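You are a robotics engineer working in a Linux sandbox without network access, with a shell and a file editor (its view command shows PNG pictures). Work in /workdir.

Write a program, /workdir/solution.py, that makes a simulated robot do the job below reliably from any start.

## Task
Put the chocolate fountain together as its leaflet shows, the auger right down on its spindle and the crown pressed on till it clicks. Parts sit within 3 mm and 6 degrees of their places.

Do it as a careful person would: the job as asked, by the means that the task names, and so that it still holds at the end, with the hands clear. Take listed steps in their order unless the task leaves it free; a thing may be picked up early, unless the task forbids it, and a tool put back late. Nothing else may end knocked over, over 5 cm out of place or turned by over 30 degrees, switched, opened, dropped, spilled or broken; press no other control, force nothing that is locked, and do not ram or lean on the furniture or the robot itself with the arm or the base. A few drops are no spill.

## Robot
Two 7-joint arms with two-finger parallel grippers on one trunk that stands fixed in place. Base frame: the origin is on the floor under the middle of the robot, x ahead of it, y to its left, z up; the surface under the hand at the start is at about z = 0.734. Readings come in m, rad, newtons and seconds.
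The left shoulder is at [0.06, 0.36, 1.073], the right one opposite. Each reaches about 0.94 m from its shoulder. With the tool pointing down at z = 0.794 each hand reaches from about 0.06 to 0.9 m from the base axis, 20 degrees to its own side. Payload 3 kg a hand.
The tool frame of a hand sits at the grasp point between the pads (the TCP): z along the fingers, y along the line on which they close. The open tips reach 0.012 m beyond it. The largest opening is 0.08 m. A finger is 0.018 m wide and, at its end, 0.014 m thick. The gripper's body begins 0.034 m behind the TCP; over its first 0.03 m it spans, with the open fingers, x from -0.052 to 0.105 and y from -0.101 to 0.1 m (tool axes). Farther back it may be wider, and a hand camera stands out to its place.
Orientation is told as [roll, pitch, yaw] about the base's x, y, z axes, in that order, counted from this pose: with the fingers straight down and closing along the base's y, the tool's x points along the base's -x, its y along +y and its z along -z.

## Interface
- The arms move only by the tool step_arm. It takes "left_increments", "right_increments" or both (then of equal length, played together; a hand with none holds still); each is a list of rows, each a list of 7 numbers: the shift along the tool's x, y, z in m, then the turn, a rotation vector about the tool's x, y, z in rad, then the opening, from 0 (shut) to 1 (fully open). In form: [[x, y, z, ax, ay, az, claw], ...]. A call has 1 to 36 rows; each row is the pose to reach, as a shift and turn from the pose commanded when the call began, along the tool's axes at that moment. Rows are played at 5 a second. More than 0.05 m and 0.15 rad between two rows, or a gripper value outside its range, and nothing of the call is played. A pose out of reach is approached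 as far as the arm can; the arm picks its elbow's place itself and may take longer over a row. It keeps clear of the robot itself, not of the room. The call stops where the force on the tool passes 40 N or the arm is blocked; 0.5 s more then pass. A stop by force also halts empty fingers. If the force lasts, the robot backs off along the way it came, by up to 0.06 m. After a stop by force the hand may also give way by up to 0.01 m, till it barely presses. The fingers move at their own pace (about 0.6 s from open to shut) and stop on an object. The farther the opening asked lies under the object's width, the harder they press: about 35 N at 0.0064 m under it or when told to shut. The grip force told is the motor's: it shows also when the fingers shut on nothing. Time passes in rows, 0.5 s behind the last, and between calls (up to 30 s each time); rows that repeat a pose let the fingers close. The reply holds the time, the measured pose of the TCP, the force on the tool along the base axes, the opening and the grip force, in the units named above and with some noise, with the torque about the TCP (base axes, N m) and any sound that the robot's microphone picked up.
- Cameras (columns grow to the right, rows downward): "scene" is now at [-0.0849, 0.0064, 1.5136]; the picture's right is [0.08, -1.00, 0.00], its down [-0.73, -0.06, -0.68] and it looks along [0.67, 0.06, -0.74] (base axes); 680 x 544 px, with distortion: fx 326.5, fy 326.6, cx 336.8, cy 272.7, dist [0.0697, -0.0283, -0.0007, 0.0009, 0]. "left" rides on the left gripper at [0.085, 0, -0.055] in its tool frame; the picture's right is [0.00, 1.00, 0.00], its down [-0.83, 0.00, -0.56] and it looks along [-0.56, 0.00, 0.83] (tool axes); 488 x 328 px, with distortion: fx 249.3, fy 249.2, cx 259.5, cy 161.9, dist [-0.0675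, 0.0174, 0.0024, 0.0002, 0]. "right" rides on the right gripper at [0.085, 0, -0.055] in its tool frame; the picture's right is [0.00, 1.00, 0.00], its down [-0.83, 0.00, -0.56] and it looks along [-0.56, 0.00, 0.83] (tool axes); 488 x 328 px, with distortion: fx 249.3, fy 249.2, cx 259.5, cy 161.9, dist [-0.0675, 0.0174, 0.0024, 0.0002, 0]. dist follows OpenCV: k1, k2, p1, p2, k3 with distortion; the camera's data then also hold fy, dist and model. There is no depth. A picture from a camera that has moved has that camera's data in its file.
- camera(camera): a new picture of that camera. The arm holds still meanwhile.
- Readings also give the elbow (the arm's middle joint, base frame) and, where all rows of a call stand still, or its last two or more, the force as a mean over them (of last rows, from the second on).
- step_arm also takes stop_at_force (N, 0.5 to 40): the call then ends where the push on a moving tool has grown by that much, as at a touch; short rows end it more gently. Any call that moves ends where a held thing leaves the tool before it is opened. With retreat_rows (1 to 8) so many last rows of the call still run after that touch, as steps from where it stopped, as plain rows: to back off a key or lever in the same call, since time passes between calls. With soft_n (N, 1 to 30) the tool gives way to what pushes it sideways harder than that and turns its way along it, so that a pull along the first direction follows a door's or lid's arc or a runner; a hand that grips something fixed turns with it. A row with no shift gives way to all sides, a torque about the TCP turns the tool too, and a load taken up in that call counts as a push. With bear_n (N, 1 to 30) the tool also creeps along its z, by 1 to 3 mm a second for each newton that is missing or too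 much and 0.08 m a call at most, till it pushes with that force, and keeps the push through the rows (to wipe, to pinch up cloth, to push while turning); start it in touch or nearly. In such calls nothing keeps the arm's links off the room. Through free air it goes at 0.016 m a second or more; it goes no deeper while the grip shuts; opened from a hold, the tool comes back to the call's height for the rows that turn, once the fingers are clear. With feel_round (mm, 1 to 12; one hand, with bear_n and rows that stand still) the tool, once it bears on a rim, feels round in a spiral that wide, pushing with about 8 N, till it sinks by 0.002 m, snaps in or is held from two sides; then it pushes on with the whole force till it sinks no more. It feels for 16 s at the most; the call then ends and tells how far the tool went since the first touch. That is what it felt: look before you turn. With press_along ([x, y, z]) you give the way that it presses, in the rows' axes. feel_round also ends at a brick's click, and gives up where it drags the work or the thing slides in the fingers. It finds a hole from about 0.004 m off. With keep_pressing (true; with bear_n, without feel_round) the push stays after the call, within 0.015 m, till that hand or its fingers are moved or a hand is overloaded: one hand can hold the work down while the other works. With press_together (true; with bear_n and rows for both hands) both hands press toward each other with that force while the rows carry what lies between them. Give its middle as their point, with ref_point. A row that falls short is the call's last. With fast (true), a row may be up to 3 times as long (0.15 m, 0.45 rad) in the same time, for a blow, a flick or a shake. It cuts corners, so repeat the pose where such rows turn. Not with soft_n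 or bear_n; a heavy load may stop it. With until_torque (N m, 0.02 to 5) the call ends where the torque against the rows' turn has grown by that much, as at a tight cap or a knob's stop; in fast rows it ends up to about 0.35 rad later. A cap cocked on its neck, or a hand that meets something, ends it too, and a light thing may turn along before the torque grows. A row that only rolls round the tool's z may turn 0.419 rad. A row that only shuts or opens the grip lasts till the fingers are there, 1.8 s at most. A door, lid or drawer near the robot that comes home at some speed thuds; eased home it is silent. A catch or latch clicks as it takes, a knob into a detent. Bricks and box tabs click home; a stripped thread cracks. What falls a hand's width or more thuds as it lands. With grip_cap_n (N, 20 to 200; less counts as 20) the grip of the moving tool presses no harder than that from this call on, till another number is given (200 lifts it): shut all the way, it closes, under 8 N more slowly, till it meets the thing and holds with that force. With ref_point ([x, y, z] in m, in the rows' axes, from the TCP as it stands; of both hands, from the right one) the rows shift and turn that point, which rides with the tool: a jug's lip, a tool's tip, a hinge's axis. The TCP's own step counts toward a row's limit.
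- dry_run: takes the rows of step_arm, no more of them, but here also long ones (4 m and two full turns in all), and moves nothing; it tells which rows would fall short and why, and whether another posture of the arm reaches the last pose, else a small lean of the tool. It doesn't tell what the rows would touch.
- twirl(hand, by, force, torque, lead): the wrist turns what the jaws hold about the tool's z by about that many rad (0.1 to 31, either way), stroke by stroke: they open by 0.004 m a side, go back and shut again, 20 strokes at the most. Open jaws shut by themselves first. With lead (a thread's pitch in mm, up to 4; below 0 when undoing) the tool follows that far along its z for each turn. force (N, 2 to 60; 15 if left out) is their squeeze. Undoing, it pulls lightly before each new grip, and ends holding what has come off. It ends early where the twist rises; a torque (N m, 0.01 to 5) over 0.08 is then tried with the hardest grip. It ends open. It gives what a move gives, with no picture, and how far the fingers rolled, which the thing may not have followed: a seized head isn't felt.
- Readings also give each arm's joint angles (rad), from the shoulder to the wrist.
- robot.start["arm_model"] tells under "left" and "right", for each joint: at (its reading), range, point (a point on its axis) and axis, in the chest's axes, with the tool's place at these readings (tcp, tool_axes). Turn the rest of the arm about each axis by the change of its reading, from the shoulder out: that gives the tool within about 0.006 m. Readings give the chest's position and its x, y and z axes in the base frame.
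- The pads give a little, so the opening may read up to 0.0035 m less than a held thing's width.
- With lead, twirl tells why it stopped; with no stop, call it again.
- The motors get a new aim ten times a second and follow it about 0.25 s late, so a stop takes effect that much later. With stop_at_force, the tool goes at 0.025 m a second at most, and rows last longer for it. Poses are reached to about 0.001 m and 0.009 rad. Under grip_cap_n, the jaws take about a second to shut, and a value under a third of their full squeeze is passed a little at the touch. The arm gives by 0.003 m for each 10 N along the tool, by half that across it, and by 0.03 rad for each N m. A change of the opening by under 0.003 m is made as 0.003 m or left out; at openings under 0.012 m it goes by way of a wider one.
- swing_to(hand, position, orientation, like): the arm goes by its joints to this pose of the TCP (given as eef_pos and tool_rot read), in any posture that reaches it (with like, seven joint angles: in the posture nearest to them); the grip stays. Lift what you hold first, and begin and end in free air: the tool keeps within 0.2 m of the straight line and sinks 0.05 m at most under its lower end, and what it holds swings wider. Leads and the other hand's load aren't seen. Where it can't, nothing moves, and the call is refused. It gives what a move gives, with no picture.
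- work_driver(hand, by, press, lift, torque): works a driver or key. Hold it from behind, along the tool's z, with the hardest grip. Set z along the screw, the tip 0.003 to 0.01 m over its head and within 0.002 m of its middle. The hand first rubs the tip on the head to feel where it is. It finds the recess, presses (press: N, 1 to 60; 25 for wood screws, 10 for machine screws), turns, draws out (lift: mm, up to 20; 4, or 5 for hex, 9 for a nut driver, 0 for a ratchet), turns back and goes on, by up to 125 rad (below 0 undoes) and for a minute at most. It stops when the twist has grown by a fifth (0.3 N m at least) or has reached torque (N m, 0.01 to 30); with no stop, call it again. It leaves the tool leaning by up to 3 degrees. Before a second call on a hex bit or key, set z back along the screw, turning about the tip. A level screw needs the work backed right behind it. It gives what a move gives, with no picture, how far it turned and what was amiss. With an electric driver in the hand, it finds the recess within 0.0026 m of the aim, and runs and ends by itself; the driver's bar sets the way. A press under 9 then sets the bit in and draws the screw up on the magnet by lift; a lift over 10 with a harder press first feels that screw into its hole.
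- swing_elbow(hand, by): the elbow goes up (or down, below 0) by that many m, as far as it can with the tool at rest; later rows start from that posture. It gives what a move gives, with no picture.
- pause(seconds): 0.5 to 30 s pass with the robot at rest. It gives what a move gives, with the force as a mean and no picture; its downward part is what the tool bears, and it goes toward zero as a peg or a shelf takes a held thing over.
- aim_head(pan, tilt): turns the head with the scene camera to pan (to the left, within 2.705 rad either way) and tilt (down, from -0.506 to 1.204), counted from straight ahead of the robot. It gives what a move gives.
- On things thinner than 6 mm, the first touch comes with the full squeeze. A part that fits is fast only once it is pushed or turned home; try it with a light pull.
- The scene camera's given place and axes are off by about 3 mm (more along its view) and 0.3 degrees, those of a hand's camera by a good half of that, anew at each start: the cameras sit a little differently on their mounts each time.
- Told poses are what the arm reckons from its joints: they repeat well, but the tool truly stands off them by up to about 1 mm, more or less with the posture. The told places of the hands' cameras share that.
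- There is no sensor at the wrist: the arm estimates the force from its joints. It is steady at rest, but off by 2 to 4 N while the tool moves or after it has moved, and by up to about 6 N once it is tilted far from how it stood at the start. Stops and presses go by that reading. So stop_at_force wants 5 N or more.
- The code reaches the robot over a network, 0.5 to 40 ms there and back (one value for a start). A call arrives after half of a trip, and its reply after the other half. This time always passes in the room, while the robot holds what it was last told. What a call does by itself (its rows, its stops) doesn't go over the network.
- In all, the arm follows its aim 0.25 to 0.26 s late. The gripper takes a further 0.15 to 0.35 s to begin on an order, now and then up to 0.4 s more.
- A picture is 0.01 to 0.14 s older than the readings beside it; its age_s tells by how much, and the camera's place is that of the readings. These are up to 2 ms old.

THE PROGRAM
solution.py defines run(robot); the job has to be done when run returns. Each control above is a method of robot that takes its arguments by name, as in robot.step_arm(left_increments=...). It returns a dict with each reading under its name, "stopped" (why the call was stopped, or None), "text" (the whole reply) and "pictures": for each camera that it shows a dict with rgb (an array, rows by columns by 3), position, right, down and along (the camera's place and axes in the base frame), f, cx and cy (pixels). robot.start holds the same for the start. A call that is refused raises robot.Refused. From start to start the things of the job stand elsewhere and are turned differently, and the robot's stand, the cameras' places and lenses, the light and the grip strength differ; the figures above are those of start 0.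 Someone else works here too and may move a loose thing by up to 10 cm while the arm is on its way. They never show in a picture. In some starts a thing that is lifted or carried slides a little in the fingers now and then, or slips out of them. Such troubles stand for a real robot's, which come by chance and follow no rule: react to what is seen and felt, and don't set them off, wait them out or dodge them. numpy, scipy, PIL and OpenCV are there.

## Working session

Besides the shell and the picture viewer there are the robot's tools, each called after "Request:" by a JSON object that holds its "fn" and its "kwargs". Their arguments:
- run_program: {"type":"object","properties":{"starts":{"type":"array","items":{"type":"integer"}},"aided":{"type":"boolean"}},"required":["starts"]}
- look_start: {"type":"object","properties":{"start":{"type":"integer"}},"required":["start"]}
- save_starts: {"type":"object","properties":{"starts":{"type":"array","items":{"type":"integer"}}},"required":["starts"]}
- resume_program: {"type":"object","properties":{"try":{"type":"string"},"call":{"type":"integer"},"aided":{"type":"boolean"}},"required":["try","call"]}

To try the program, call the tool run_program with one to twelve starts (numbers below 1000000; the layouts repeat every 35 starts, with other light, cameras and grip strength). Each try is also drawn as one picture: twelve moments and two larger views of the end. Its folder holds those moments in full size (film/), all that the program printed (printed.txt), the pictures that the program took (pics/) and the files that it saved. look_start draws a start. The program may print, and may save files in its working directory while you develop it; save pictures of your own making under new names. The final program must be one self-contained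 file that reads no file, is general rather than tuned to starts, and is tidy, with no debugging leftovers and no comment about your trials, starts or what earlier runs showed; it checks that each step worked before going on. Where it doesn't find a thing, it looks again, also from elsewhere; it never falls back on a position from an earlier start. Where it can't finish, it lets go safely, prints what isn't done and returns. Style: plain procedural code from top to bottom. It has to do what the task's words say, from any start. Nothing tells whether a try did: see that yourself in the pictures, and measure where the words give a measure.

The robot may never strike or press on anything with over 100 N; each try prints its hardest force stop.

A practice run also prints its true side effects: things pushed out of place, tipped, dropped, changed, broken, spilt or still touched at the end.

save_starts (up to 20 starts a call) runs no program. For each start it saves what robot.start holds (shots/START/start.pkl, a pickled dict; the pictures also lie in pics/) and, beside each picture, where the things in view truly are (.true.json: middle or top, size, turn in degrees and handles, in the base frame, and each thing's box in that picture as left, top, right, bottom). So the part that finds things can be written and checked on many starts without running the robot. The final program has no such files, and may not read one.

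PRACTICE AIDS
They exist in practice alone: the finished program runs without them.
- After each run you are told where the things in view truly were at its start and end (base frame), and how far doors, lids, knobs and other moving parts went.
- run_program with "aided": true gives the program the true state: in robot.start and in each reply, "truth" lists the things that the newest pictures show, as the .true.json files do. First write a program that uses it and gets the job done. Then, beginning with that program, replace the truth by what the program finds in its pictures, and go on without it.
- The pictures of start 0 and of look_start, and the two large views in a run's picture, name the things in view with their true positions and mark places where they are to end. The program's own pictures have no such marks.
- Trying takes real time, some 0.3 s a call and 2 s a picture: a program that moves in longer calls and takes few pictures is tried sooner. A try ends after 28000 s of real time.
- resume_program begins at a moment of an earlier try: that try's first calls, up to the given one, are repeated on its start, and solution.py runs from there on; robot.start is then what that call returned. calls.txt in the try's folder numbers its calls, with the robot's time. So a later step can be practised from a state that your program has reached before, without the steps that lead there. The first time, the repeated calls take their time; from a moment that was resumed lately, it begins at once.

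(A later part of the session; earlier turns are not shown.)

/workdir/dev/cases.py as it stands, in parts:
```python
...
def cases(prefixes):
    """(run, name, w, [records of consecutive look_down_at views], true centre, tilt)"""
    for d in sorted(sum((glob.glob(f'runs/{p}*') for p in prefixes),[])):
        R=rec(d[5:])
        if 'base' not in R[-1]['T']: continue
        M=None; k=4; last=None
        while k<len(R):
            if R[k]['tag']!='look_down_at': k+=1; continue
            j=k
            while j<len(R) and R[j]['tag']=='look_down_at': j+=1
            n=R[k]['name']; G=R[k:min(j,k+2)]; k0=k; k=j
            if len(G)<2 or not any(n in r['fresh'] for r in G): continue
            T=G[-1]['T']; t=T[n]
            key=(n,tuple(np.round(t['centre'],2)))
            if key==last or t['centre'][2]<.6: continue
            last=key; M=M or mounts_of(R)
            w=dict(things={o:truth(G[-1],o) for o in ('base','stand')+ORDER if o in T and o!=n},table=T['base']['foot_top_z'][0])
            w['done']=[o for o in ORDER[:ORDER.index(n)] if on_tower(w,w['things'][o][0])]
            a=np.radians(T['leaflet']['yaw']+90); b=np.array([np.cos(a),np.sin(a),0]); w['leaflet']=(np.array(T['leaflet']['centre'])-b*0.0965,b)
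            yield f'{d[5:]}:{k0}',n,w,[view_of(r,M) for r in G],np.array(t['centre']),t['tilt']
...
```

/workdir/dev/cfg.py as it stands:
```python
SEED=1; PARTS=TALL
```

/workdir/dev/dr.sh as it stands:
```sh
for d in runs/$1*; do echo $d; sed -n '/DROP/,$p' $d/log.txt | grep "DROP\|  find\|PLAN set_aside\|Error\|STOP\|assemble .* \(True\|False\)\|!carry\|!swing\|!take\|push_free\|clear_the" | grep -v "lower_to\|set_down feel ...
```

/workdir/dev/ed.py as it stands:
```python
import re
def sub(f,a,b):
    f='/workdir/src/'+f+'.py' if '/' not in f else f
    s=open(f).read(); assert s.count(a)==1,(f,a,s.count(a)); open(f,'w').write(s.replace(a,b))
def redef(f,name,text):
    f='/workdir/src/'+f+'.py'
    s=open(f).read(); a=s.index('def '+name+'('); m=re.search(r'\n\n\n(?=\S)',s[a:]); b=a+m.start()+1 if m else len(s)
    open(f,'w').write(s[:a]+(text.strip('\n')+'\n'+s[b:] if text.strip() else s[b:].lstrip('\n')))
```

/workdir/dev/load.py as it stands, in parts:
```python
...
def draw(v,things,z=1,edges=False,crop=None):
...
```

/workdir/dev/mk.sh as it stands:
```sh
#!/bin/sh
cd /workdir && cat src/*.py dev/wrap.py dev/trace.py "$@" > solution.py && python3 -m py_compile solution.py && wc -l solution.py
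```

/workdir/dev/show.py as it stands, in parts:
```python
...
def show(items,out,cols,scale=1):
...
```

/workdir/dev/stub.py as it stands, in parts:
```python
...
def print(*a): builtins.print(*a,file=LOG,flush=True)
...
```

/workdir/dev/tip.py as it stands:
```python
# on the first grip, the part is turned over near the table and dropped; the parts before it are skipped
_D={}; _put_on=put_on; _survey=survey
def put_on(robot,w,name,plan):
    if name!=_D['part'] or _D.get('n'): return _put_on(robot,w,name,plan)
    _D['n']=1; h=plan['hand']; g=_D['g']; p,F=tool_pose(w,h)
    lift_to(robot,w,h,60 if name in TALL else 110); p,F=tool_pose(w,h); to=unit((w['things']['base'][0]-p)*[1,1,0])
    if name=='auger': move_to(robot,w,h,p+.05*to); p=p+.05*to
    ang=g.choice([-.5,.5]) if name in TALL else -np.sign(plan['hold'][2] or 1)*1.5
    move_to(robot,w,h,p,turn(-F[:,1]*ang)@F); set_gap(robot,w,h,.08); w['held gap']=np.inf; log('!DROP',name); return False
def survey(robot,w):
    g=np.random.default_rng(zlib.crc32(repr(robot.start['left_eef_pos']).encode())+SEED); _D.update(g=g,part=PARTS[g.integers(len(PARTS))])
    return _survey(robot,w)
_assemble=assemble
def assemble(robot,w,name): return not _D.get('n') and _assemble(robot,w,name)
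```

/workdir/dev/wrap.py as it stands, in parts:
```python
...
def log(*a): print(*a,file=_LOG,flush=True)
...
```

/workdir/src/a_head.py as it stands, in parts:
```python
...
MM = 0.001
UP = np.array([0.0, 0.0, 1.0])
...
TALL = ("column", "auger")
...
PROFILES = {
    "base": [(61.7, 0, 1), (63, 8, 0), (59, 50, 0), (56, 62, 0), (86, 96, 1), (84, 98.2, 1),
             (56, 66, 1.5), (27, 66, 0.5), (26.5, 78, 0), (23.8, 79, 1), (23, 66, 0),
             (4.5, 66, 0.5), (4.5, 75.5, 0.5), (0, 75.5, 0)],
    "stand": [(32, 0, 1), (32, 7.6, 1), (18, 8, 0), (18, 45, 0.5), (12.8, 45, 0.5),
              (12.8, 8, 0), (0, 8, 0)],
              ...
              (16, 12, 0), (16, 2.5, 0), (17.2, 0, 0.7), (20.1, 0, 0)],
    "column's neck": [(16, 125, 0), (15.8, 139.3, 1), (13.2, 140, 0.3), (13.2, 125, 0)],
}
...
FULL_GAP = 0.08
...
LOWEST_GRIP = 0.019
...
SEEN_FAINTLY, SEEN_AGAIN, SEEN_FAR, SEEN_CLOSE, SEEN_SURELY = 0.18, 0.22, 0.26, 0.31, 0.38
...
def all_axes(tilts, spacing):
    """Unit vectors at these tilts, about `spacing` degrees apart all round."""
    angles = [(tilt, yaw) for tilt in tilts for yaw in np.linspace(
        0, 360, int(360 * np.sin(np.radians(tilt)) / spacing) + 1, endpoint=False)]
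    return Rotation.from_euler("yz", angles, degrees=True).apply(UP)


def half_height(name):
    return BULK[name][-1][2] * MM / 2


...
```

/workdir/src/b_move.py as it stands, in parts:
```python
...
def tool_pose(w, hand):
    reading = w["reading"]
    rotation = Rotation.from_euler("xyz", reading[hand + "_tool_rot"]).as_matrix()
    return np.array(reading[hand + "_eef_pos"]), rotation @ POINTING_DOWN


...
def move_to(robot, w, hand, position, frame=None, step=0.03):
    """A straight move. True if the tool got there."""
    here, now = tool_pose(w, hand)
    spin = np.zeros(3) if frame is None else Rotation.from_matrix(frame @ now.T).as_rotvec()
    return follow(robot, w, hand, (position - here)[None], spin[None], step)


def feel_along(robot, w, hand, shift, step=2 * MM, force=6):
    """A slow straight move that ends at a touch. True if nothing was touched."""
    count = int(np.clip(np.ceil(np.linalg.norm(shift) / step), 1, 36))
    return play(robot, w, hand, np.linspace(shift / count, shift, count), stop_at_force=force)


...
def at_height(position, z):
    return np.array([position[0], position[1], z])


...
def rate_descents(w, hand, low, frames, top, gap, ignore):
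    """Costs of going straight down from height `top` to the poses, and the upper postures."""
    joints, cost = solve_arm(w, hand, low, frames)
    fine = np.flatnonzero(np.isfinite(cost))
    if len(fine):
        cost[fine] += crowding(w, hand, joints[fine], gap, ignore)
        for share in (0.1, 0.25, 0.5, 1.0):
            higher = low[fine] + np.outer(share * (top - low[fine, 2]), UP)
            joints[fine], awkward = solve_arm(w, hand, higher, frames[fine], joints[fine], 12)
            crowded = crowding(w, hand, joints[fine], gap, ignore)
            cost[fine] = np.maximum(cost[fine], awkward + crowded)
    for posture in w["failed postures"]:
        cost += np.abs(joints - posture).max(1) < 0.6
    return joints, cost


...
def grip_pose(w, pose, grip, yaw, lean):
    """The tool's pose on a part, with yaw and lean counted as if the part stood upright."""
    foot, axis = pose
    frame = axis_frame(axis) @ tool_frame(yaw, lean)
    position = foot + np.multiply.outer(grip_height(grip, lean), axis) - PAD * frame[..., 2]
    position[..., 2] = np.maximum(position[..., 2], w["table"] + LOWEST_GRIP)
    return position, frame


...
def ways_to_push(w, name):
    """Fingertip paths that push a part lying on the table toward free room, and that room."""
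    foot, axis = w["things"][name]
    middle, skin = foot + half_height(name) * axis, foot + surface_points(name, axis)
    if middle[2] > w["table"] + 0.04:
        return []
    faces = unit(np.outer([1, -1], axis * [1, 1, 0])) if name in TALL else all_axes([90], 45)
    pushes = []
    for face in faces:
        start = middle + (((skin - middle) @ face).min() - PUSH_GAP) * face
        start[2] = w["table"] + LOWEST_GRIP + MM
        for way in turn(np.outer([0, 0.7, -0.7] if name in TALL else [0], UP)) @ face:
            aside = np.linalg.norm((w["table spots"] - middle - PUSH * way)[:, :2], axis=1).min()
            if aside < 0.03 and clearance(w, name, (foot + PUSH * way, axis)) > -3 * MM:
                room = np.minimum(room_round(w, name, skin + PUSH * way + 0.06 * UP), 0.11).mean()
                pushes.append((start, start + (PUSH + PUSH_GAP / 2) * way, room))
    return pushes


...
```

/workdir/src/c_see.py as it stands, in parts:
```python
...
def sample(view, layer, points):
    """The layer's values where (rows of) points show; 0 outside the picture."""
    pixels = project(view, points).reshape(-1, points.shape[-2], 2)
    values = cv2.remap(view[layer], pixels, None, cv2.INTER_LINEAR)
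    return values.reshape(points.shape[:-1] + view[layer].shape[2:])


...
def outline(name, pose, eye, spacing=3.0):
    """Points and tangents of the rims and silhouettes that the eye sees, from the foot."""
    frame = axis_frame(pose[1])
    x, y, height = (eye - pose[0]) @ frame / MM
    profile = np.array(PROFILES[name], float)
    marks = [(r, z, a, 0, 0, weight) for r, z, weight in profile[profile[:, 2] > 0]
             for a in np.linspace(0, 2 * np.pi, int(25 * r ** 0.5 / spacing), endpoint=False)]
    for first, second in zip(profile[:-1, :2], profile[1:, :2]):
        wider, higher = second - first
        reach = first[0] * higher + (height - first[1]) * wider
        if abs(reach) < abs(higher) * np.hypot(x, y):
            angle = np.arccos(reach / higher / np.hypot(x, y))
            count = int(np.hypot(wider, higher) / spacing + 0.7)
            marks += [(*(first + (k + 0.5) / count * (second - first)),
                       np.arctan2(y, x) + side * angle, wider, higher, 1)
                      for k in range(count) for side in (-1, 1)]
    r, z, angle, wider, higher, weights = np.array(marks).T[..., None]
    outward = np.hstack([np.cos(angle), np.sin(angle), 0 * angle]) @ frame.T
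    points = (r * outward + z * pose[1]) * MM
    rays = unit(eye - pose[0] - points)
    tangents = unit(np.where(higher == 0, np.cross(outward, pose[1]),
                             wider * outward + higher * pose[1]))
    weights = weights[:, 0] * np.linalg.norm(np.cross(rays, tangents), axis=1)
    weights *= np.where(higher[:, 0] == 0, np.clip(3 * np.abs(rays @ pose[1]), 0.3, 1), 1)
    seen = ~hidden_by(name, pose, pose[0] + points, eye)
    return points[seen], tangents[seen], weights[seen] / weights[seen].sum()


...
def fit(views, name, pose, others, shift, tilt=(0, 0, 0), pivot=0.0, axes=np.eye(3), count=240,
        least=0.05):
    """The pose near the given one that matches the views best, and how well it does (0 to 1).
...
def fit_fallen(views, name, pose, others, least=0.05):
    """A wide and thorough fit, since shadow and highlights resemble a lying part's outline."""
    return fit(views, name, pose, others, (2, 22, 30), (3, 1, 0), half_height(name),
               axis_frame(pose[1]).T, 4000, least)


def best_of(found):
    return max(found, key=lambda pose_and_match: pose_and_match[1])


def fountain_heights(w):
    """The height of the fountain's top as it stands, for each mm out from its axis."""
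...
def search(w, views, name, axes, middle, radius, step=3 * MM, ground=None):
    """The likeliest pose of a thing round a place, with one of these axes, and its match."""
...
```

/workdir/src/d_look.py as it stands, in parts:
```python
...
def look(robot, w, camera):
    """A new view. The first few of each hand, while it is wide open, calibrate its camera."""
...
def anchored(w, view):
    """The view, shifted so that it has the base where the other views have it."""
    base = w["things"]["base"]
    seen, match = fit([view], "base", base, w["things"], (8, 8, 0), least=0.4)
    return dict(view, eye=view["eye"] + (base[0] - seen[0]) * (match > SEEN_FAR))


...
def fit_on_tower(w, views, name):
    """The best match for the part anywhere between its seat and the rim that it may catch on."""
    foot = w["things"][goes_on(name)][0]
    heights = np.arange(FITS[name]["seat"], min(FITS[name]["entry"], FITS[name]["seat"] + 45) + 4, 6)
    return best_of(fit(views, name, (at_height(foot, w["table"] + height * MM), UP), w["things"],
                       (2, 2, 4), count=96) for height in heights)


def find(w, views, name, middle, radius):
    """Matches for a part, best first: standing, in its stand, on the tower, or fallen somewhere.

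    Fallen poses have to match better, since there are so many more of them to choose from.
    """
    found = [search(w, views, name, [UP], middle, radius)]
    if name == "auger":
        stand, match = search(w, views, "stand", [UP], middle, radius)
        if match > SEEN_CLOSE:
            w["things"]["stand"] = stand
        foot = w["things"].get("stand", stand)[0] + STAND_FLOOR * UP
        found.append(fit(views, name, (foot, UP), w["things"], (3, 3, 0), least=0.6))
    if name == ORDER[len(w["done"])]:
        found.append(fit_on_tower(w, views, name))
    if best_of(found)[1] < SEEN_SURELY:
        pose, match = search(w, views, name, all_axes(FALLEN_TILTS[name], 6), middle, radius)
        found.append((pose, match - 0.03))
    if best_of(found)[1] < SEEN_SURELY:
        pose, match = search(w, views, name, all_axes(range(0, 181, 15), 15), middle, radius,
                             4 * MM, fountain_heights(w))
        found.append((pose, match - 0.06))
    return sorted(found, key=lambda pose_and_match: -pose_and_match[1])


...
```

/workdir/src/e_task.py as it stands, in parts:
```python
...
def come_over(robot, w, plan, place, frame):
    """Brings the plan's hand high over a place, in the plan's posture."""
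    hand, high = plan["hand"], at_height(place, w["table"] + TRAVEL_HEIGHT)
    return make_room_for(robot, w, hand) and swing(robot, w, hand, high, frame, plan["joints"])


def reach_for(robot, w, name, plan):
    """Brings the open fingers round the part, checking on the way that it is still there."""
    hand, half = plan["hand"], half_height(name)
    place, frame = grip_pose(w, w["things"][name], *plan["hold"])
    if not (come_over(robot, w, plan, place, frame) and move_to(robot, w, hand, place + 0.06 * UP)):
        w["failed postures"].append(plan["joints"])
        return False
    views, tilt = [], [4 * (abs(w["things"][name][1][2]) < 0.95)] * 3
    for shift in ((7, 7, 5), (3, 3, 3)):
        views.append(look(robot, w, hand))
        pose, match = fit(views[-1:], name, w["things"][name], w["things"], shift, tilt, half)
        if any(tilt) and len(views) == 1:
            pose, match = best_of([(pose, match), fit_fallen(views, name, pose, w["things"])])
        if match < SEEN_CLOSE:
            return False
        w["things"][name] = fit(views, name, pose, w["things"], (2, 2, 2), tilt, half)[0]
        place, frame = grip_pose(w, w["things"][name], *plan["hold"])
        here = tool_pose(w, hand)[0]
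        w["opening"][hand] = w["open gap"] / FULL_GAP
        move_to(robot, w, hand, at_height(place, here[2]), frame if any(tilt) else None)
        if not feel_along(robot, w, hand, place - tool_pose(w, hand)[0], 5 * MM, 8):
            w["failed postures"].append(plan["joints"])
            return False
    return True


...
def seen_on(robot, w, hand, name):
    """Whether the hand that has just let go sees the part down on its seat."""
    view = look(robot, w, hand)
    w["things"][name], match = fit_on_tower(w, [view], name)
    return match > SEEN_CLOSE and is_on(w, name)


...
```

```bash
cd /workdir && sh dev/dr.sh 016_start27 24; sh dev/dr.sh 016_start5 24;  sh dev/dr.sh 016_start19 16; sh dev/dr.sh 016_start25 16
```

```text
runs/016_start27
!DROP auger
 auger m 0.26 tilt 89.9 err [ 32.5 -242.9 729.4] tt 90 r 304 z -719
 auger m 0.18 tilt 90.0 err [ 32.6 -243.3 730.7] tt 90 r 304 z -719
 auger m 0.30 tilt 16.1 err [ 270.6 -140.8 985.6] tt 90 r 304 z -719
PLAN set_aside auger left grip 156 lean 0 cost 0.1
 !take auger False gap 0.0801 table err 0.8
 auger m 0.26 tilt 84.7 err [175.3 -75.3 719.9] tt 90 r 304 z -719
 auger m 0.19 tilt 84.9 err [160.9 -52.3 722.7] tt 90 r 304 z -719
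 auger m 0.20 tilt 86.0 err [204.7 -29. 717. ] tt 90 r 304 z -719
 auger m 0.17 tilt 89.8 err [ 450.2 -275.4 730. ] tt 90 r 304 z -719
 auger m 0.25 tilt 90.0 err [ 233.3 -501.9 730.7] tt 90 r 304 z -719
 auger m 0.17 tilt 90.0 err [ 174.4 -491. 730.6] tt 90 r 304 z -719
 auger m 0.30 tilt 89.8 err [ 2.1 -372.3 730.2] tt 90 r 304 z -719
 auger m 0.17 tilt 90.4 err [ 57.7 -410.3 730.3] tt 90 r 304 z -719
 auger m 0.24 tilt 87.5 err [ 145.1 -117.5 717.8] tt 90 r 304 z -719
 auger m 0.30 tilt 90.3 err [735.4 254.1 730.7] tt 90 r 304 z -719
 auger m 0.30 tilt 90.3 err [735.3 254.1 730.7] tt 90 r 304 z -719
 auger m 0.27 tilt 90.4 err [ 222.5 -534.2 730.5] tt 90 r 304 z -719
 auger m 0.16 tilt 90.0 err [ 232.6 -540.9 730.1] tt 90 r 304 z -719
PLAN set_aside auger left grip 156 lean 70 cost 5.1
 !take auger False gap 0.0801 table err 0.8
 auger m 0.20 tilt 90.2 err [ 41.4 -265.1 729.5] tt 90 r 304 z -719
 auger m 0.20 tilt 90.1 err [ 28.6 -246. 729.9] tt 90 r 304 z -719
 auger m 0.18 tilt 86.4 err [167.3 -83. 719.6] tt 90 r 304 z -719
runs/016_start5
!DROP auger
 auger m 0.39 tilt 56.8 err [270.6 9.7 102.6] tt 90 r 193 z 11
 auger m 0.27 tilt 26.9 err [229.6 7.6 267.3] tt 90 r 193 z 11
PLAN set_aside auger left grip 156 lean -30 cost 1.7
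 !take auger False gap 0.0398 table err 1.2
 auger m 0.32 tilt 89.7 err [ 0.5 -0.5 2. ] tt 90 r 193 z 11
 auger m 0.33 tilt 89.8 err [-0.2 -0.6 1.3] tt 90 r 193 z 11
PLAN set_aside auger NONE t 176.5
PLAN set_aside auger left grip 100 lean 60 cost 3.6
 !take auger False gap 0.048 table err 1.2
 auger m 0.41 tilt 89.9 err [-0.1 -0.7 1.1] tt 90 r 193 z 11
 auger m 0.40 tilt 89.9 err [ 0.2 -0.7 0.4] tt 90 r 193 z 11
PLAN set_aside auger NONE t 232.5
PLAN set_aside auger left grip 100 lean 60 cost 3.6
 !take auger False gap 0.048 table err 1.2
 auger m 0.42 tilt 89.8 err [-0. -0.7 1. ] tt 90 r 193 z 11
 auger m 0.39 tilt 90.0 err [ 0.1 -0.7 1.1] tt 90 r 193 z 11
PLAN set_aside auger NONE t 291.5
PLAN set_aside auger left grip 100 lean 60 cost 3.6
 auger m 0.38 tilt 89.8 err [-0.7 -0.1 2. ] tt 90 r 221 z 11
 auger m 0.37 tilt 89.8 err [0. 0.1 2. ] tt 90 r 221 z 11
PLAN set_aside auger left grip 156 lean -60 cost 3.5
 auger m 0.64 tilt 0.0 err [-0.2 -0.7 1.2] tt 0 r 203 z 84
 auger m 0.65 tilt 0.0 err [-0.1 -0.7 1.2] tt 0 r 203 z 84
runs/016_start19
!DROP auger
 auger m 0.38 tilt 90.1 err [ 1.1 -0.7 0.4] tt 90 r 127 z 12
 auger m 0.37 tilt 90.0 err [ 1. -0.7 0.4] tt 90 r 127 z 12
PLAN set_aside auger left grip 156 lean -70 cost 3.8
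 auger m 0.58 tilt 0.0 err [-0.4 0.6 0.3] tt 0 r 345 z 85
 auger m 0.59 tilt 0.0 err [-0.4 0.7 0.3] tt 0 r 345 z 85
 STOP lift_to move_to row 5 (left hand): the held thing left the tool; [-1.
 auger m 0.52 tilt 0.0 err [0.6 1.3 0.3] tt 0 r 345 z 85
 auger m 0.55 tilt 0.0 err [0.6 0.9 0.3] tt 0 r 345 z 85
 STOP lift_to move_to row 5 (left hand): the held thing left the tool; [0.2
 auger m 0.54 tilt 0.0 err [-0.5 1.1 0.3] tt 0 r 345 z 85
 auger m 0.55 tilt 0.0 err [-0.3 0.7 0.3] tt 0 r 345 z 85
 STOP lift_to move_to row 5 (left hand): the held thing left the tool; [-3.
 auger m 0.54 tilt 0.0 err [0.2 0.7 0.3] tt 0 r 345 z 85
 auger m 0.56 tilt 0.0 err [0.4 0.1 0.3] tt 0 r 345 z 85
 assemble auger True
runs/016_start25
!DROP column
 column m 0.39 tilt 90.2 err [-6.5 -4.4 4.4] tt 90 r 224 z 21
 column m 0.29 tilt 89.5 err [0.9 2.4 0.8] tt 90 r 224 z 21
PLAN set_aside column right grip 118 lean 40 cost 2.4
 !swing come_over
 !take column False gap 0.0801 table err 0.9
 column m 0.25 tilt 89.8 err [-6.5 -5.1 1.5] tt 90 r 224 z 21
 column m 0.28 tilt 89.5 err [1.2 2.7 0.8] tt 90 r 224 z 21
PLAN set_aside column right grip 118 lean 40 cost 3.4
 !swing come_over
 !take column False gap 0.0801 table err 0.9
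 column m 0.26 tilt 89.8 err [-7.3 -4.4 1.3] tt 90 r 224 z 21
 column m 0.28 tilt 89.6 err [1. 2.6 1.3] tt 90 r 224 z 21
PLAN set_aside column right grip 118 lean 40 cost 4.4
 !swing come_over
 !take column False gap 0.0801 table err 0.9
```

```bash
cd /workdir && sed -n '/DROP/,$p' runs/016_start5/log.txt | grep -v "search\|on_tower\|fit find" | tr -s ' ' | cut -c1-130 | head -42; echo; sed -n '/DROP/,$p' runs/016_start25/log.txt | grep -A6 "PLAN set_aside" | tr -s ' ' | cut -c1-260 | grep -v "pic\|!take\|!reach\|!set_a"| head -20
```

```text
!DROP auger
 pic 12 left look_down_at
 pic 13 left look_down_at
! find auger m 0.39 tilt 56.8 err [270.6 9.7 102.6] true tilt 90 r 193 z 11
 pic 14 left look_down_at
! find auger m 0.27 tilt 26.9 err [229.6 7.6 267.3] true tilt 90 r 193 z 11
 fit locate auger (3, 3, 0) m 0.36 d [-0. 0. 0.] tilt 26.9 err [229.6 7.6 267.3] true tilt 90
 !locate auger True
PLAN assemble auger NONE t 121.5
PLAN set_aside auger left grip 156 lean -30 cost 1.7 [ 0.4 0.7 -0. 0.9 -0. 1.4 -2.7] t 121.5
 pic 15 left reach_for
 fit reach_for auger (7, 7, 5) m 0.25 d [-2.4 5. 4.1] tilt 31.0 err [232.8 10. 268.4] true tilt 90
 fit fit_fallen auger (2, 22, 30) m 0.45 d [-20.3 -4.7 -35.9] tilt 31.3 err [212.6 7.4 232.4] true tilt 90
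 fit reach_for auger (2, 2, 2) m 0.46 d [0.1 0.2 0.1] tilt 31.2 err [212.7 7.6 232.4] true tilt 90
 pic 16 left reach_for
 fit reach_for auger (3, 3, 3) m 0.14 d [ 2.9 -0.8 -1.8] tilt 28.9 err [212.6 6.3 232.4] true tilt 90
 !reach_for auger False
 !take auger False gap 0.0398 table err 1.2
 !set_aside auger True
 pic 17 left look_down_at
 pic 18 left look_down_at
! find auger m 0.32 tilt 89.7 err [ 0.5 -0.5 2. ] true tilt 90 r 193 z 11
 pic 19 left look_down_at
! find auger m 0.33 tilt 89.8 err [-0.2 -0.6 1.3] true tilt 90 r 193 z 11
 fit locate auger (3, 3, 0) m 0.42 d [-0.6 0.2 0. ] tilt 89.8 err [-0.8 -0.4 1.3] true tilt 90
 !locate auger True
PLAN assemble auger NONE t 176.5
PLAN set_aside auger NONE t 176.5
PLAN set_aside auger left grip 100 lean 60 cost 3.6 [ 0.8 0. 0. 2. -0.5 1.3 -1.1] t 176.5
 pic 20 left reach_for
 fit reach_for auger (7, 7, 5) m 0.50 d [ 0.8 1.2 -1.5] tilt 89.1 err [0.7 0.6 0.9] true tilt 90
 fit fit_fallen auger (2, 22, 30) m 0.50 d [-0.2 0.2 -0.1] tilt 89.0 err [0.7 0.7 0.9] true tilt 90
 fit reach_for auger (2, 2, 2) m 0.50 d [ 0. 0. -0.2] tilt 88.8 err [0.7 0.7 0.9] true tilt 90
 pic 21 left reach_for
 fit reach_for auger (3, 3, 3) m 0.28 d [-0.2 0.6 -2. ] tilt 87.5 err [1. 1.1 0.8] true tilt 90
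 !reach_for auger False
 !take auger False gap 0.048 table err 1.2
 !set_aside auger True
 pic 22 left look_down_at
 pic 23 right look_down_at
! find auger m 0.41 tilt 89.9 err [-0.1 -0.7 1.1] true tilt 90 r 193 z 11
 pic 24 right look_down_at

PLAN set_aside column right grip 118 lean 40 cost 2.4 [ 1.2 0.7 -0.1 1.1 -0.8 1.6 -1.2] t 86.0
 REFUSED swing_to swing it found no way there; nothing moved
 !swing come_over
--
PLAN set_aside column right grip 118 lean 40 cost 3.4 [ 1.2 0.7 -0.1 1.1 -0.8 1.6 -1.2] t 153.8
 REFUSED swing_to swing it found no way there; nothing moved
 !swing come_over
--
PLAN set_aside column right grip 118 lean 40 cost 4.4 [ 1.2 0.7 -0.1 1.1 -0.8 1.6 -1.2] t 222.0
 REFUSED swing_to swing it found no way there; nothing moved
 !swing come_over
--
PLAN set_aside column left grip 118 lean -80 cost 4.5 [ 0.3 -0.3 -0. 2.4 0.1 0.9 -0.5] t 287.6
 fit reach_for column (7, 7, 5) m 0.51 d [-2.4 -2.4 -0.1] tilt 89.8 err [-0.8 0.8 0.4] true tilt 90
 fit fit_fallen column (2, 22, 30) m 0.51 d [0. 0. 0.] tilt 89.8 err [-0.8 0.8 0.4] true tilt 90
 fit reach_for column (2, 2, 2) m 0.51 d [-0. -0. -0.] tilt 89.8 err [-0.8 0.8 0.4] true tilt 90
 fit reach_for column (3, 3, 3) m 0.55 d [-0.1 0.1 -0.6] tilt 89.3 err [-0.9 0.8 0.4] true tilt 90
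```

```bash
cd /workdir && cat > dev/w2.py <<'E'
from cases import *
I=[]
for tag,n,w,V,c,tilt in cases(['016_start5']):
    if tilt<5: continue
    W=[anchored(w,v) for v in V]
    q,k=search(w,W,n,all_axes(range(0,181,15),15),c,.3,4*MM,fountain_heights(w)); print(k,q,w['things']['base'])
    I+=[(draw(v,[(n,q)],z=.75),tag,0) for v in W]; break
show(I,'/tmp/a.png',2)
E
python3 dev/w2.py
```

```text
0.39414216395809787 (array([0.86, 0.05, 0.8 ]), array([-0.79,  0.31,  0.54])) (array([0.7 , 0.08, 0.74]), array([0., 0., 1.]))
```

View /tmp/a.png

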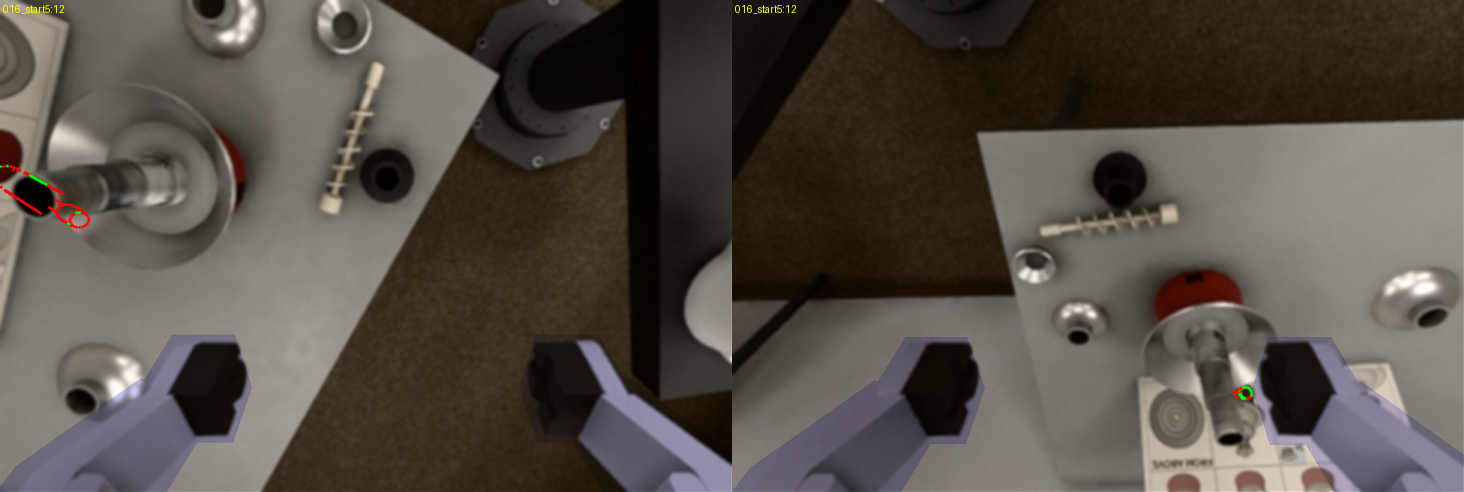

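```bash
cd /workdir && python3 - <<'E'
import sys; sys.path.insert(0,'dev')
from ed import *
sub('c_see','''    return points[seen], tangents[seen], weights[seen] / weights[seen].sum()''','''    whole = max(weights[seen].sum(), 3.6 * half_height(name) / MM / spacing * (name in TALL))
    return points[seen], tangents[seen], weights[seen] / whole''')
sub('c_see','''    whole = max(weights[seen].sum(), 3.6 * half_height(name) / MM / spacing * (name in TALL))''','''    whole = max(weights[seen].sum(), 1.8 * np.ptp(profile[:, 1]) / spacing)''')
sub('c_see','''    """Points and tangents of the rims and silhouettes that the eye sees, from the foot."""
''','''    """Points (from the foot), tangents and weights of the rims and silhouettes that the eye sees.

    The weights add up to 1, or to less where a long thing is seen from its end.
    """
''')
sub('c_see','''    profile = np.array(PROFILES[name], float)
    marks''','''    if name == "auger" and abs(height - 70) < 0.75 * np.hypot(x, y):
        name = "auger from the side"
    profile = np.array(PROFILES[name], float)
    marks''')
sub('a_head','''    "column's neck":''','''    "auger from the side": [(0, 0, 0), (11.5, 0, 2), (11.5, 20, 2), (4, 20, 0), (4, 145, 0),
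                            (7, 146, 1), (7, 168.5, 0), (6.3, 169.8, 2), (0, 170, 0)],
    "column's neck":''')
E
sed -i 's/        if tilt<5: continue\n        o=/XX/; s/if tilt<5: continue$/if tilt<5 or os.environ.get("N",n)!=n: continue/' dev/cases.py
(N=auger SP=6 python3 dev/cases.py 016 > /tmp/c1.txt 2>&1 &) ; N=auger SP=6 python3 dev/cases.py 015 013_start19 013_start9; echo; cat /tmp/c1.txt
```

```text
013_start19:20 auger tt90 z12 | table 0.31 e0 (13s) fount 0.32 e0 (9s)
013_start9:44 auger tt131 z60 | table 0.26 e298 (13s) fount 0.53 e1 (8s)
015_start24:12 auger tt90 z12 | table 0.39 e1 (15s) fount 0.17 e352 (8s)
015_start25:12 auger tt90 z13 | table 0.40 e1 (14s) fount 0.20 e95 (8s)
015_start25:57 auger tt90 z12 | table 0.42 e1 (15s) fount 0.24 e275 (9s)
015_start28:12 auger tt90 z12 | table 0.36 e2 (14s) fount 0.18 e89 (8s)

Traceback (most recent call last):
  File "/workdir/dev/cases.py", line 25, in <module>
    for tag,n,w,V,c,tilt in cases(sys.argv[1:]):
                            ~~~~~^^^^^^^^^^^^^^
  File "/workdir/dev/cases.py", line 21, in cases
    a=np.radians(T['leaflet']['yaw']+90); b=np.array([np.cos(a),np.sin(a),0]); w['leaflet']=(np.array(T['leaflet']['centre'])-b*0.0965,b)
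                 ~^^^^^^^^^^^
KeyError: 'leaflet'
```

```bash
cd /workdir && python3 - <<'E'
import sys; sys.path.insert(0,'dev')
from ed import *
sub('c_see','''    if name == "auger" and abs(height - 70) < 0.75 * np.hypot(x, y):
        name = "auger from the side"
''','')
sub('a_head','''    "auger from the side": [(0, 0, 0), (11.5, 0, 2), (11.5, 20, 2), (4, 20, 0), (4, 145, 0),
                            (7, 146, 1), (7, 168.5, 0), (6.3, 169.8, 2), (0, 170, 0)],
''','')
sub('b_move','cost += np.abs(joints - posture).max(1) < 0.6','cost += 2 * (np.abs(joints - posture).max(1) < 0.6)')
redef('e_task','reach_for','''def reach_for(robot, w, name, plan):
    """Brings the open fingers round the part, checking on the way that it is still there."""
    hand, half, things = plan["hand"], half_height(name), w["things"]
    place, frame = grip_pose(w, things[name], *plan["hold"])
    free = come_over(robot, w, plan, place, frame) and move_to(robot, w, hand, place + 0.06 * UP)
    views, tilt = [], [4 * (abs(things[name][1][2]) < 0.95)] * 3
    for shift, enough in ((7, 7, 5), SEEN_CLOSE), ((3, 3, 3), SEEN_AGAIN if any(tilt) else SEEN_CLOSE):
        if free:
            views.append(look(robot, w, hand))
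            pose, match = fit(views[-1:], name, things[name], things, shift, tilt, half)
            if any(tilt) and len(views) == 1:
                pose, match = best_of([(pose, match), fit_fallen(views, name, pose, things, 0.5)])
            if match < enough:
                return False
            things[name] = fit(views, name, pose, things, (2, 2, 2), tilt, half)[0]
            place, frame = grip_pose(w, things[name], *plan["hold"])
            above = at_height(place, tool_pose(w, hand)[0][2])
            w["opening"][hand] = w["open gap"] / FULL_GAP
            move_to(robot, w, hand, above, frame if any(tilt) else None)
            free = feel_along(robot, w, hand, place - tool_pose(w, hand)[0], 5 * MM, 8)
    if not free:
        w["failed postures"].append(plan["joints"])
    return free
''')
sub('/workdir/dev/cases.py',"T=G[-1]['T']; t=T[n]","T={**R[-1]['T'],**G[-1]['T']}; t=T[n]\n            if 'leaflet' not in T: continue")
E
N=auger SP=6 python3 dev/cases.py 016_start5; echo 'SEED=2; PARTS=("crown","small tier","crown")' > dev/cfg.py; sh dev/mk.sh dev/cfg.py dev/tip.py
```

```text
016_start5:12 auger tt90 z12 | table 0.34 e153 (14s) fount 0.23 e306 (8s)
016_start5:32 auger tt90 z12 | table 0.40 e2 (13s) fount 0.20 e310 (7s)
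1558 solution.py
```

Request:
{"fn": "run_program", "kwargs": {"starts": [0,3,4,11,29,30], "aided": true}}

```text
start 0: the program ran to its end; ended at 439 s after 198 calls; force stops 0; side effects: fountain crown on the floor; picture: runs/017_start0/film.png
truly, at the start (base frame, m): fountain base middle [0.591, 0.141, 0.783], turned -128.0 degrees; fountain column middle [0.736, 0.342, 0.804], turned 137.0 degrees; fountain auger middle [0.459, 0.063, 0.827], turned -132.0 degrees; large fountain tier middle [0.802, 0.232, 0.753], turned 70.0 degrees; small fountain tier middle [0.554, -0.062, 0.751], turned -9.0 degrees; fountain crown middle [0.419, -0.037, 0.745], turned -10.0 degrees; fountain leaflet middle [0.824, -0.095, 0.867], turned -121.0 degrees; auger stand middle [0.459, 0.063, 0.757], turned -132.0 degrees
truly, at the end (base frame, m): 
Not done: the crown is on, but it has not clicked.

start 3: the program ran to its end; ended at 218 s after 138 calls; force stops 0; side effects: none; picture: runs/017_start3/film.png
truly, at the start (base frame, m): fountain base middle [0.721, 0.205, 0.77], turned -138.0 degrees; fountain column middle [0.903, 0.126, 0.791], turned 17.0 degrees; fountain auger middle [0.561, 0.041, 0.814], turned -145.0 degrees; large fountain tier middle [0.872, 0.33, 0.74], turned 72.0 degrees; small fountain tier middle [0.671, -0.062, 0.738], turned 110.0 degrees; fountain crown middle [0.46, 0.019, 0.732], turned 41.0 degrees; auger stand middle [0.561, 0.041, 0.743], turned -145.0 degrees
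truly, at the end (base frame, m): fountain base middle [0.721, 0.205, 0.77], turned -138.0 degrees; fountain column middle [0.722, 0.204, 0.857], turned 17.0 degrees; fountain auger middle [0.721, 0.205, 0.872], turned -131.0 degrees; large fountain tier middle [0.722, 0.204, 0.839], turned 14.0 degrees; small fountain tier middle [0.722, 0.205, 0.886], turned 147.0 degrees; fountain crown middle [0.46, 0.019, 0.732], turned 41.0 degrees
Not done: these parts are not on the fountain: crown

start 4: the program ran to its end; ended at 732 s after 310 calls; force stops 0; side effects: none; picture: runs/017_start4/film.png
truly, at the start (base frame, m): fountain base middle [0.756, 0.153, 0.778], turned -129.0 degrees; fountain column middle [0.787, 0.386, 0.799], turned 69.0 degrees; fountain auger middle [0.579, 0.176, 0.822], turned -132.0 degrees; large fountain tier middle [0.902, 0.328, 0.748], turned 121.0 degrees; small fountain tier middle [0.655, -0.061, 0.746], turned 115.0 degrees; fountain crown middle [0.509, 0.051, 0.74], turned -68.0 degrees; auger stand middle [0.579, 0.176, 0.752], turned -132.0 degrees
truly, at the end (base frame, m): fountain base middle [0.756, 0.153, 0.778], turned -129.0 degrees; fountain column middle [0.756, 0.153, 0.865], turned 55.0 degrees; fountain auger middle [0.756, 0.153, 0.88], turned -132.0 degrees; large fountain tier middle [0.756, 0.153, 0.847], turned 75.0 degrees; small fountain tier middle [0.633, -0.059, 0.746], turned -78.0 degrees; fountain crown middle [0.509, 0.051, 0.74], turned -68.0 degrees
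Not done: these parts are not on the fountain: small tier, crown

start 11: the program ran to its end; ended at 740 s after 297 calls; force stops 0; side effects: none; picture: runs/017_start11/film.png
truly, at the start (base frame, m): fountain base middle [0.509, 0.097, 0.787], turned -104.0 degrees; fountain column middle [0.673, 0.138, 0.808], turned -154.0 degrees; fountain auger middle [0.486, -0.044, 0.831], turned -99.0 degrees; large fountain tier middle [0.657, 0.394, 0.757], turned -85.0 degrees; small fountain tier middle [0.641, -0.105, 0.755], turned -87.0 degrees; fountain crown middle [0.455, -0.127, 0.749], turned 180.0 degrees; auger stand middle [0.486, -0.044, 0.761], turned -99.0 degrees
truly, at the end (base frame, m): fountain base middle [0.509, 0.097, 0.787], turned -104.0 degrees; fountain column middle [0.509, 0.097, 0.874], turned -169.0 degrees; fountain auger middle [0.509, 0.097, 0.889], turned -102.0 degrees; large fountain tier middle [0.509, 0.097, 0.856], turned -93.0 degrees; small fountain tier middle [0.664, -0.076, 0.755], turned 85.0 degrees; fountain crown middle [0.455, -0.127, 0.749], turned 180.0 degrees
Not done: these parts are not on the fountain: small tier, crown

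start 29: the program ran to its end; ended at 757 s after 400 calls; force stops 0; side effects: none; picture: runs/017_start29/film.png
truly, at the start (base frame, m): fountain base middle [0.681, 0.041, 0.774], turned -123.0 degrees; fountain column middle [0.582, 0.211, 0.795], turned -173.0 degrees; fountain auger middle [0.495, 0.059, 0.818], turned -119.0 degrees; large fountain tier middle [0.806, 0.233, 0.744], turned 47.0 degrees; small fountain tier middle [0.592, -0.119, 0.742], turned 63.0 degrees; fountain crown middle [0.452, -0.027, 0.736], turned -124.0 degrees; auger stand middle [0.495, 0.059, 0.748], turned -119.0 degrees; fountain leaflet middle [0.916, -0.115, 0.858], turned -142.0 degrees
truly, at the end (base frame, m): 
Not done: these parts are not on the fountain: crown

start 30: the program ran to its end; ended at 369 s after 177 calls; force stops 0; side effects: none; picture: runs/017_start30/film.png
truly, at the start (base frame, m): fountain base middle [0.677, 0.108, 0.785], turned -98.0 degrees; fountain column middle [0.609, 0.315, 0.806], turned -179.0 degrees; fountain auger middle [0.573, -0.013, 0.829], turned -106.0 degrees; large fountain tier middle [0.739, 0.313, 0.755], turned 55.0 degrees; small fountain tier middle [0.766, -0.12, 0.753], turned -14.0 degrees; fountain crown middle [0.656, -0.098, 0.747], turned 132.0 degrees; auger stand middle [0.573, -0.013, 0.759], turned -106.0 degrees
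truly, at the end (base frame, m): 
Not done: these parts are not on the fountain: small tier, crown
```

```bash
cd /workdir && sh dev/dr.sh 017 11
```

```text
runs/017_start0
!DROP crown
 STOP let_go move_to None thud [2.1, -1.7, 0.9] [0.8, -1.2, -0.1]
 crown m 0.34 tilt 0.0 err [174.5 180.4 209.8] tt 0 (stale) r 248 z 11
 crown m 0.27 tilt 0.0 err [171.8 178.6 209.3] tt 0 (stale) r 248 z 11
 !take crown False gap 0.0796 table err -0.1
 crown m 0.21 tilt 89.7 err [206.9 223.4 126.1] tt 0 (stale) r 248 z 11
 crown m 0.17 tilt 0.0 err [172.3 178. 194.1] tt 0 (stale) r 248 z 11
 crown m 0.19 tilt 0.0 err [171.4 176.9 192.9] tt 0 (stale) r 248 z 11
 crown m 0.19 tilt 0.0 err [172.7 178.1 193.9] tt 0 (stale) r 248 z 11
 crown m 0.24 tilt 0.0 err [172.5 178. 193.8] tt 0 (stale) r 248 z 11
 crown m 0.17 tilt 34.3 err [126.3 112.8 99.7] tt 0 (stale) r 248 z 11
runs/017_start11
!DROP small tier
 small tier m 0.34 tilt 180.0 err [-0.1 -0.1 -0. ] tt 180 r 173 z 17
 small tier m 0.33 tilt 180.0 err [ 0.9 -1.1 -0. ] tt 180 r 173 z 17
PLAN set_aside small tier NONE t 187.6
 !push_free small tier True
 small tier m 0.33 tilt 180.0 err [-36.6 -52.2 -0. ] tt 180 (stale) r 173 z
 small tier m 0.36 tilt 180.0 err [-36.2 -52. -0. ] tt 180 (stale) r 173 z 
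PLAN set_aside small tier NONE t 250.4
 !push_free small tier True
 small tier m 0.32 tilt 180.0 err [ 20.6 -20.2 -0. ] tt 180 (stale) r 173 z
 small tier m 0.31 tilt 180.0 err [ 20.3 -20. -0. ] tt 180 (stale) r 173 z 
runs/017_start29
!DROP crown
 crown m 0.30 tilt 180.0 err [ 110.5 -109. 0.3] tt 0 (stale) r 194 z 11
 crown m 0.35 tilt 180.0 err [ 110.7 -108.8 0.3] tt 0 (stale) r 194 z 11
PLAN set_aside crown left grip 21 lean 130 cost 14.6
 !take crown False gap 0.0391 table err 0.3
 crown m 0.39 tilt 0.0 err [ 114.5 -108.3 0.3] tt 0 (stale) r 194 z 11
 crown m 0.45 tilt 180.0 err [ 113.3 -108.8 0.3] tt 0 (stale) r 194 z 11
PLAN set_aside crown left grip 21 lean 130 cost 14.6
 !take crown False gap 0.0391 table err 0.3
 crown m 0.38 tilt 0.0 err [ 113.9 -109.7 0.3] tt 0 (stale) r 194 z 11
 crown m 0.43 tilt 180.0 err [ 112.5 -109.9 0.3] tt 0 (stale) r 194 z 11
runs/017_start3
!DROP small tier
 small tier m 0.52 tilt 0.0 err [ 0.6 -0.2 -0.6] tt 0 r 273 z 18
 small tier m 0.51 tilt 0.0 err [ 0.8 -0. -0.6] tt 0 r 273 z 18
 assemble small tier True
runs/017_start30
!DROP small tier
 small tier m 0.41 tilt 180.0 err [0.6 1.4 0.2] tt 180 r 164 z 17
 small tier m 0.39 tilt 180.0 err [ 0.9 -0.8 0.2] tt 180 r 164 z 17
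PLAN set_aside small tier NONE t 187.2
 !push_free small tier True
 small tier m 0.42 tilt 180.0 err [ 1.2 -0.8 0.2] tt 180 r 203 z 17
 small tier m 0.43 tilt 180.0 err [ 0.9 -0.6 0.2] tt 180 r 203 z 17
PLAN set_aside small tier NONE t 238.0
 !push_free small tier True
 small tier m 0.49 tilt 180.0 err [28.1 45.6 0.2] tt 180 (stale) r 203 z 17
 small tier m 0.44 tilt 180.0 err [27.9 46.3 0.2] tt 180 (stale) r 203 z 17
runs/017_start4
!DROP small tier
 small tier m 0.41 tilt 180.0 err [-0.5 1.1 0.1] tt 180 r 170 z 17
 small tier m 0.40 tilt 180.0 err [-0.3 1.3 0.1] tt 180 r 170 z 17
PLAN set_aside small tier NONE t 180.2
 !push_free small tier True
 small tier m 0.39 tilt 180.0 err [0.9 1.1 0.1] tt 180 r 222 z 17
 small tier m 0.34 tilt 180.0 err [0.3 1. 0.1] tt 180 r 222 z 17
PLAN set_aside small tier NONE t 239.0
 !push_free small tier True
 small tier m 0.39 tilt 180.0 err [ 38.1 -37.3 0.1] tt 180 (stale) r 222 z 
 small tier m 0.41 tilt 180.0 err [ 38. -37.2 0.1] tt 180 (stale) r 222 z 1
```

```bash
cd /workdir && python3 - <<'E'
import sys; sys.path.insert(0,'dev')
from ed import *
sub('b_move','''    position[..., 2] = np.maximum(position[..., 2], w["table"] + LOWEST_GRIP)''','''    position[..., 2] += np.clip(w["table"] + LOWEST_GRIP - position[..., 2], 0, 8 * MM)''')
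sub('b_move','''    if middle[2] > w["table"] + 0.04:
        return []''','''    if middle[2] > w["table"] + 0.04 or axis[2] < -0.9:
        return []''')
E
cat > dev/w4.py <<'E'
from cases import *
O={}
for tag,n,w,V,c,tilt in cases(['012','013','017']):
    W=[anchored(w,v) for v in V]
    for o in w['done']+[n]:
        if o==n and np.linalg.norm((c-w['things']['base'][0])[:2])<.02 or 'column' not in w['done'] and o!='column': continue
        if o!=n and o!=w['done'][-1]: continue
        O.setdefault((o,o!=n),[]).append(round(fit_on_tower(w,W,o)[1],2))
for k in sorted(O): print(k,sorted(O[k]))
E
python3 dev/w4.py; grep -h "on_tower" runs/014*/log.txt runs/017*/log.txt -A1 | grep -B1 "  seen_on" | grep on_tower | awk '{k=$2; m=($3=="m")?$4:$5; a[k]=a[k]" "m} END{for(k in a) print k,a[k]}'
```

```text
('auger', False) [0.04, 0.08, 0.09, 0.12, 0.21, 0.22, 0.24]
('auger', True) [0.37, 0.42, 0.43, 0.61]
('column', False) [0.05, 0.08, 0.13, 0.13]
('column', True) [0.38, 0.4, 0.44, 0.46, 0.46, 0.48, 0.49]
('crown', False) [0.02, 0.11, 0.12, 0.15, 0.15, 0.16, 0.22, 0.24]
('large tier', False) [0.09, 0.1, 0.13, 0.13]
('large tier', True) [0.39, 0.51, 0.53, 0.53, 0.54, 0.55, 0.59, 0.63]
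('small tier', False) [0.05, 0.06, 0.08, 0.09, 0.1, 0.11, 0.12, 0.15]
('small tier', True) [0.38, 0.39, 0.4, 0.44, 0.47, 0.49, 0.5, 0.52]
crown  0.55 0.52 0.52 0.46 0.55 0.48 0.57 0.50 0.48
column  0.59 0.59 0.57 0.51 0.58 0.58 0.56 0.57 0.62 0.57 0.59 0.56 0.52 0.61
small  0.48 0.59 0.60 0.58 0.58 0.65 0.63 0.58 0.55 0.57 0.64 0.53
auger  0.51 0.59 0.62 0.52 0.58 0.50 0.49 0.59 0.47 0.58 0.54 0.45 0.53 0.62 0.44
large  0.70 0.73 0.80 0.70 0.81 0.78 0.76 0.73 0.77 0.79 0.72 0.68 0.73 0.77 0.81
```

```bash
cd /workdir && python3 - <<'E'
import sys; sys.path.insert(0,'dev')
from ed import *
sub('d_look','''        found.append(fit_on_tower(w, views, name))
''','''        pose, match = fit_on_tower(w, views, name)
        found.append((pose, match - 0.08))
''')
sub('d_look','''    Fallen poses have to match better, since there are so many more of them to choose from.''','''    It has to match better among the tower's many rims, and in one of the many fallen poses.''')
sub('e_task','return match > SEEN_CLOSE and is_on','return match > SEEN_SURELY and is_on')
sub('e_task','the crown is on, but it has not clicked.','the crown has not clicked home.')
E
cat > dev/w2.py <<'E'
from cases import *
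I=[]
for tag,n,w,V,c,tilt in cases(['016_start5','016_start19','016_start26','015_start28','015_start24','013_start19']):
    if tilt<5 or any(i[1].split(':')[0]==tag.split(':')[0] for i in I): continue
    W=[anchored(w,v) for v in V]
    if '016_start5' in tag:
        q,k=search(w,W,n,all_axes([90],6),c,.3); I=[(draw(v,[(n,q)],z=.42),tag,0) for v in W]+I
    v=W[1]; rgb=cv2.GaussianBlur(v['rgb'],(0,0),1.5)
    P=c*[1,1,0]+w['table']*UP+np.random.default_rng(0).normal(size=(500,3))*[.06,.06,0]
    r=np.log(np.maximum(rgb,5)/np.median(sample(v,'rgb',P),0))
    m=np.clip((r[...,0]-r[...,2])/.12,0,1)*np.clip(r[...,1]/.15+1,0,1)
    I.append((cv2.resize((m*255).astype(np.uint8)[...,None].repeat(3,2),None,fx=.42,fy=.42),tag,0))
show(I,'/tmp/a.png',4)
E
python3 dev/w2.py
```

```text
(no output)
```

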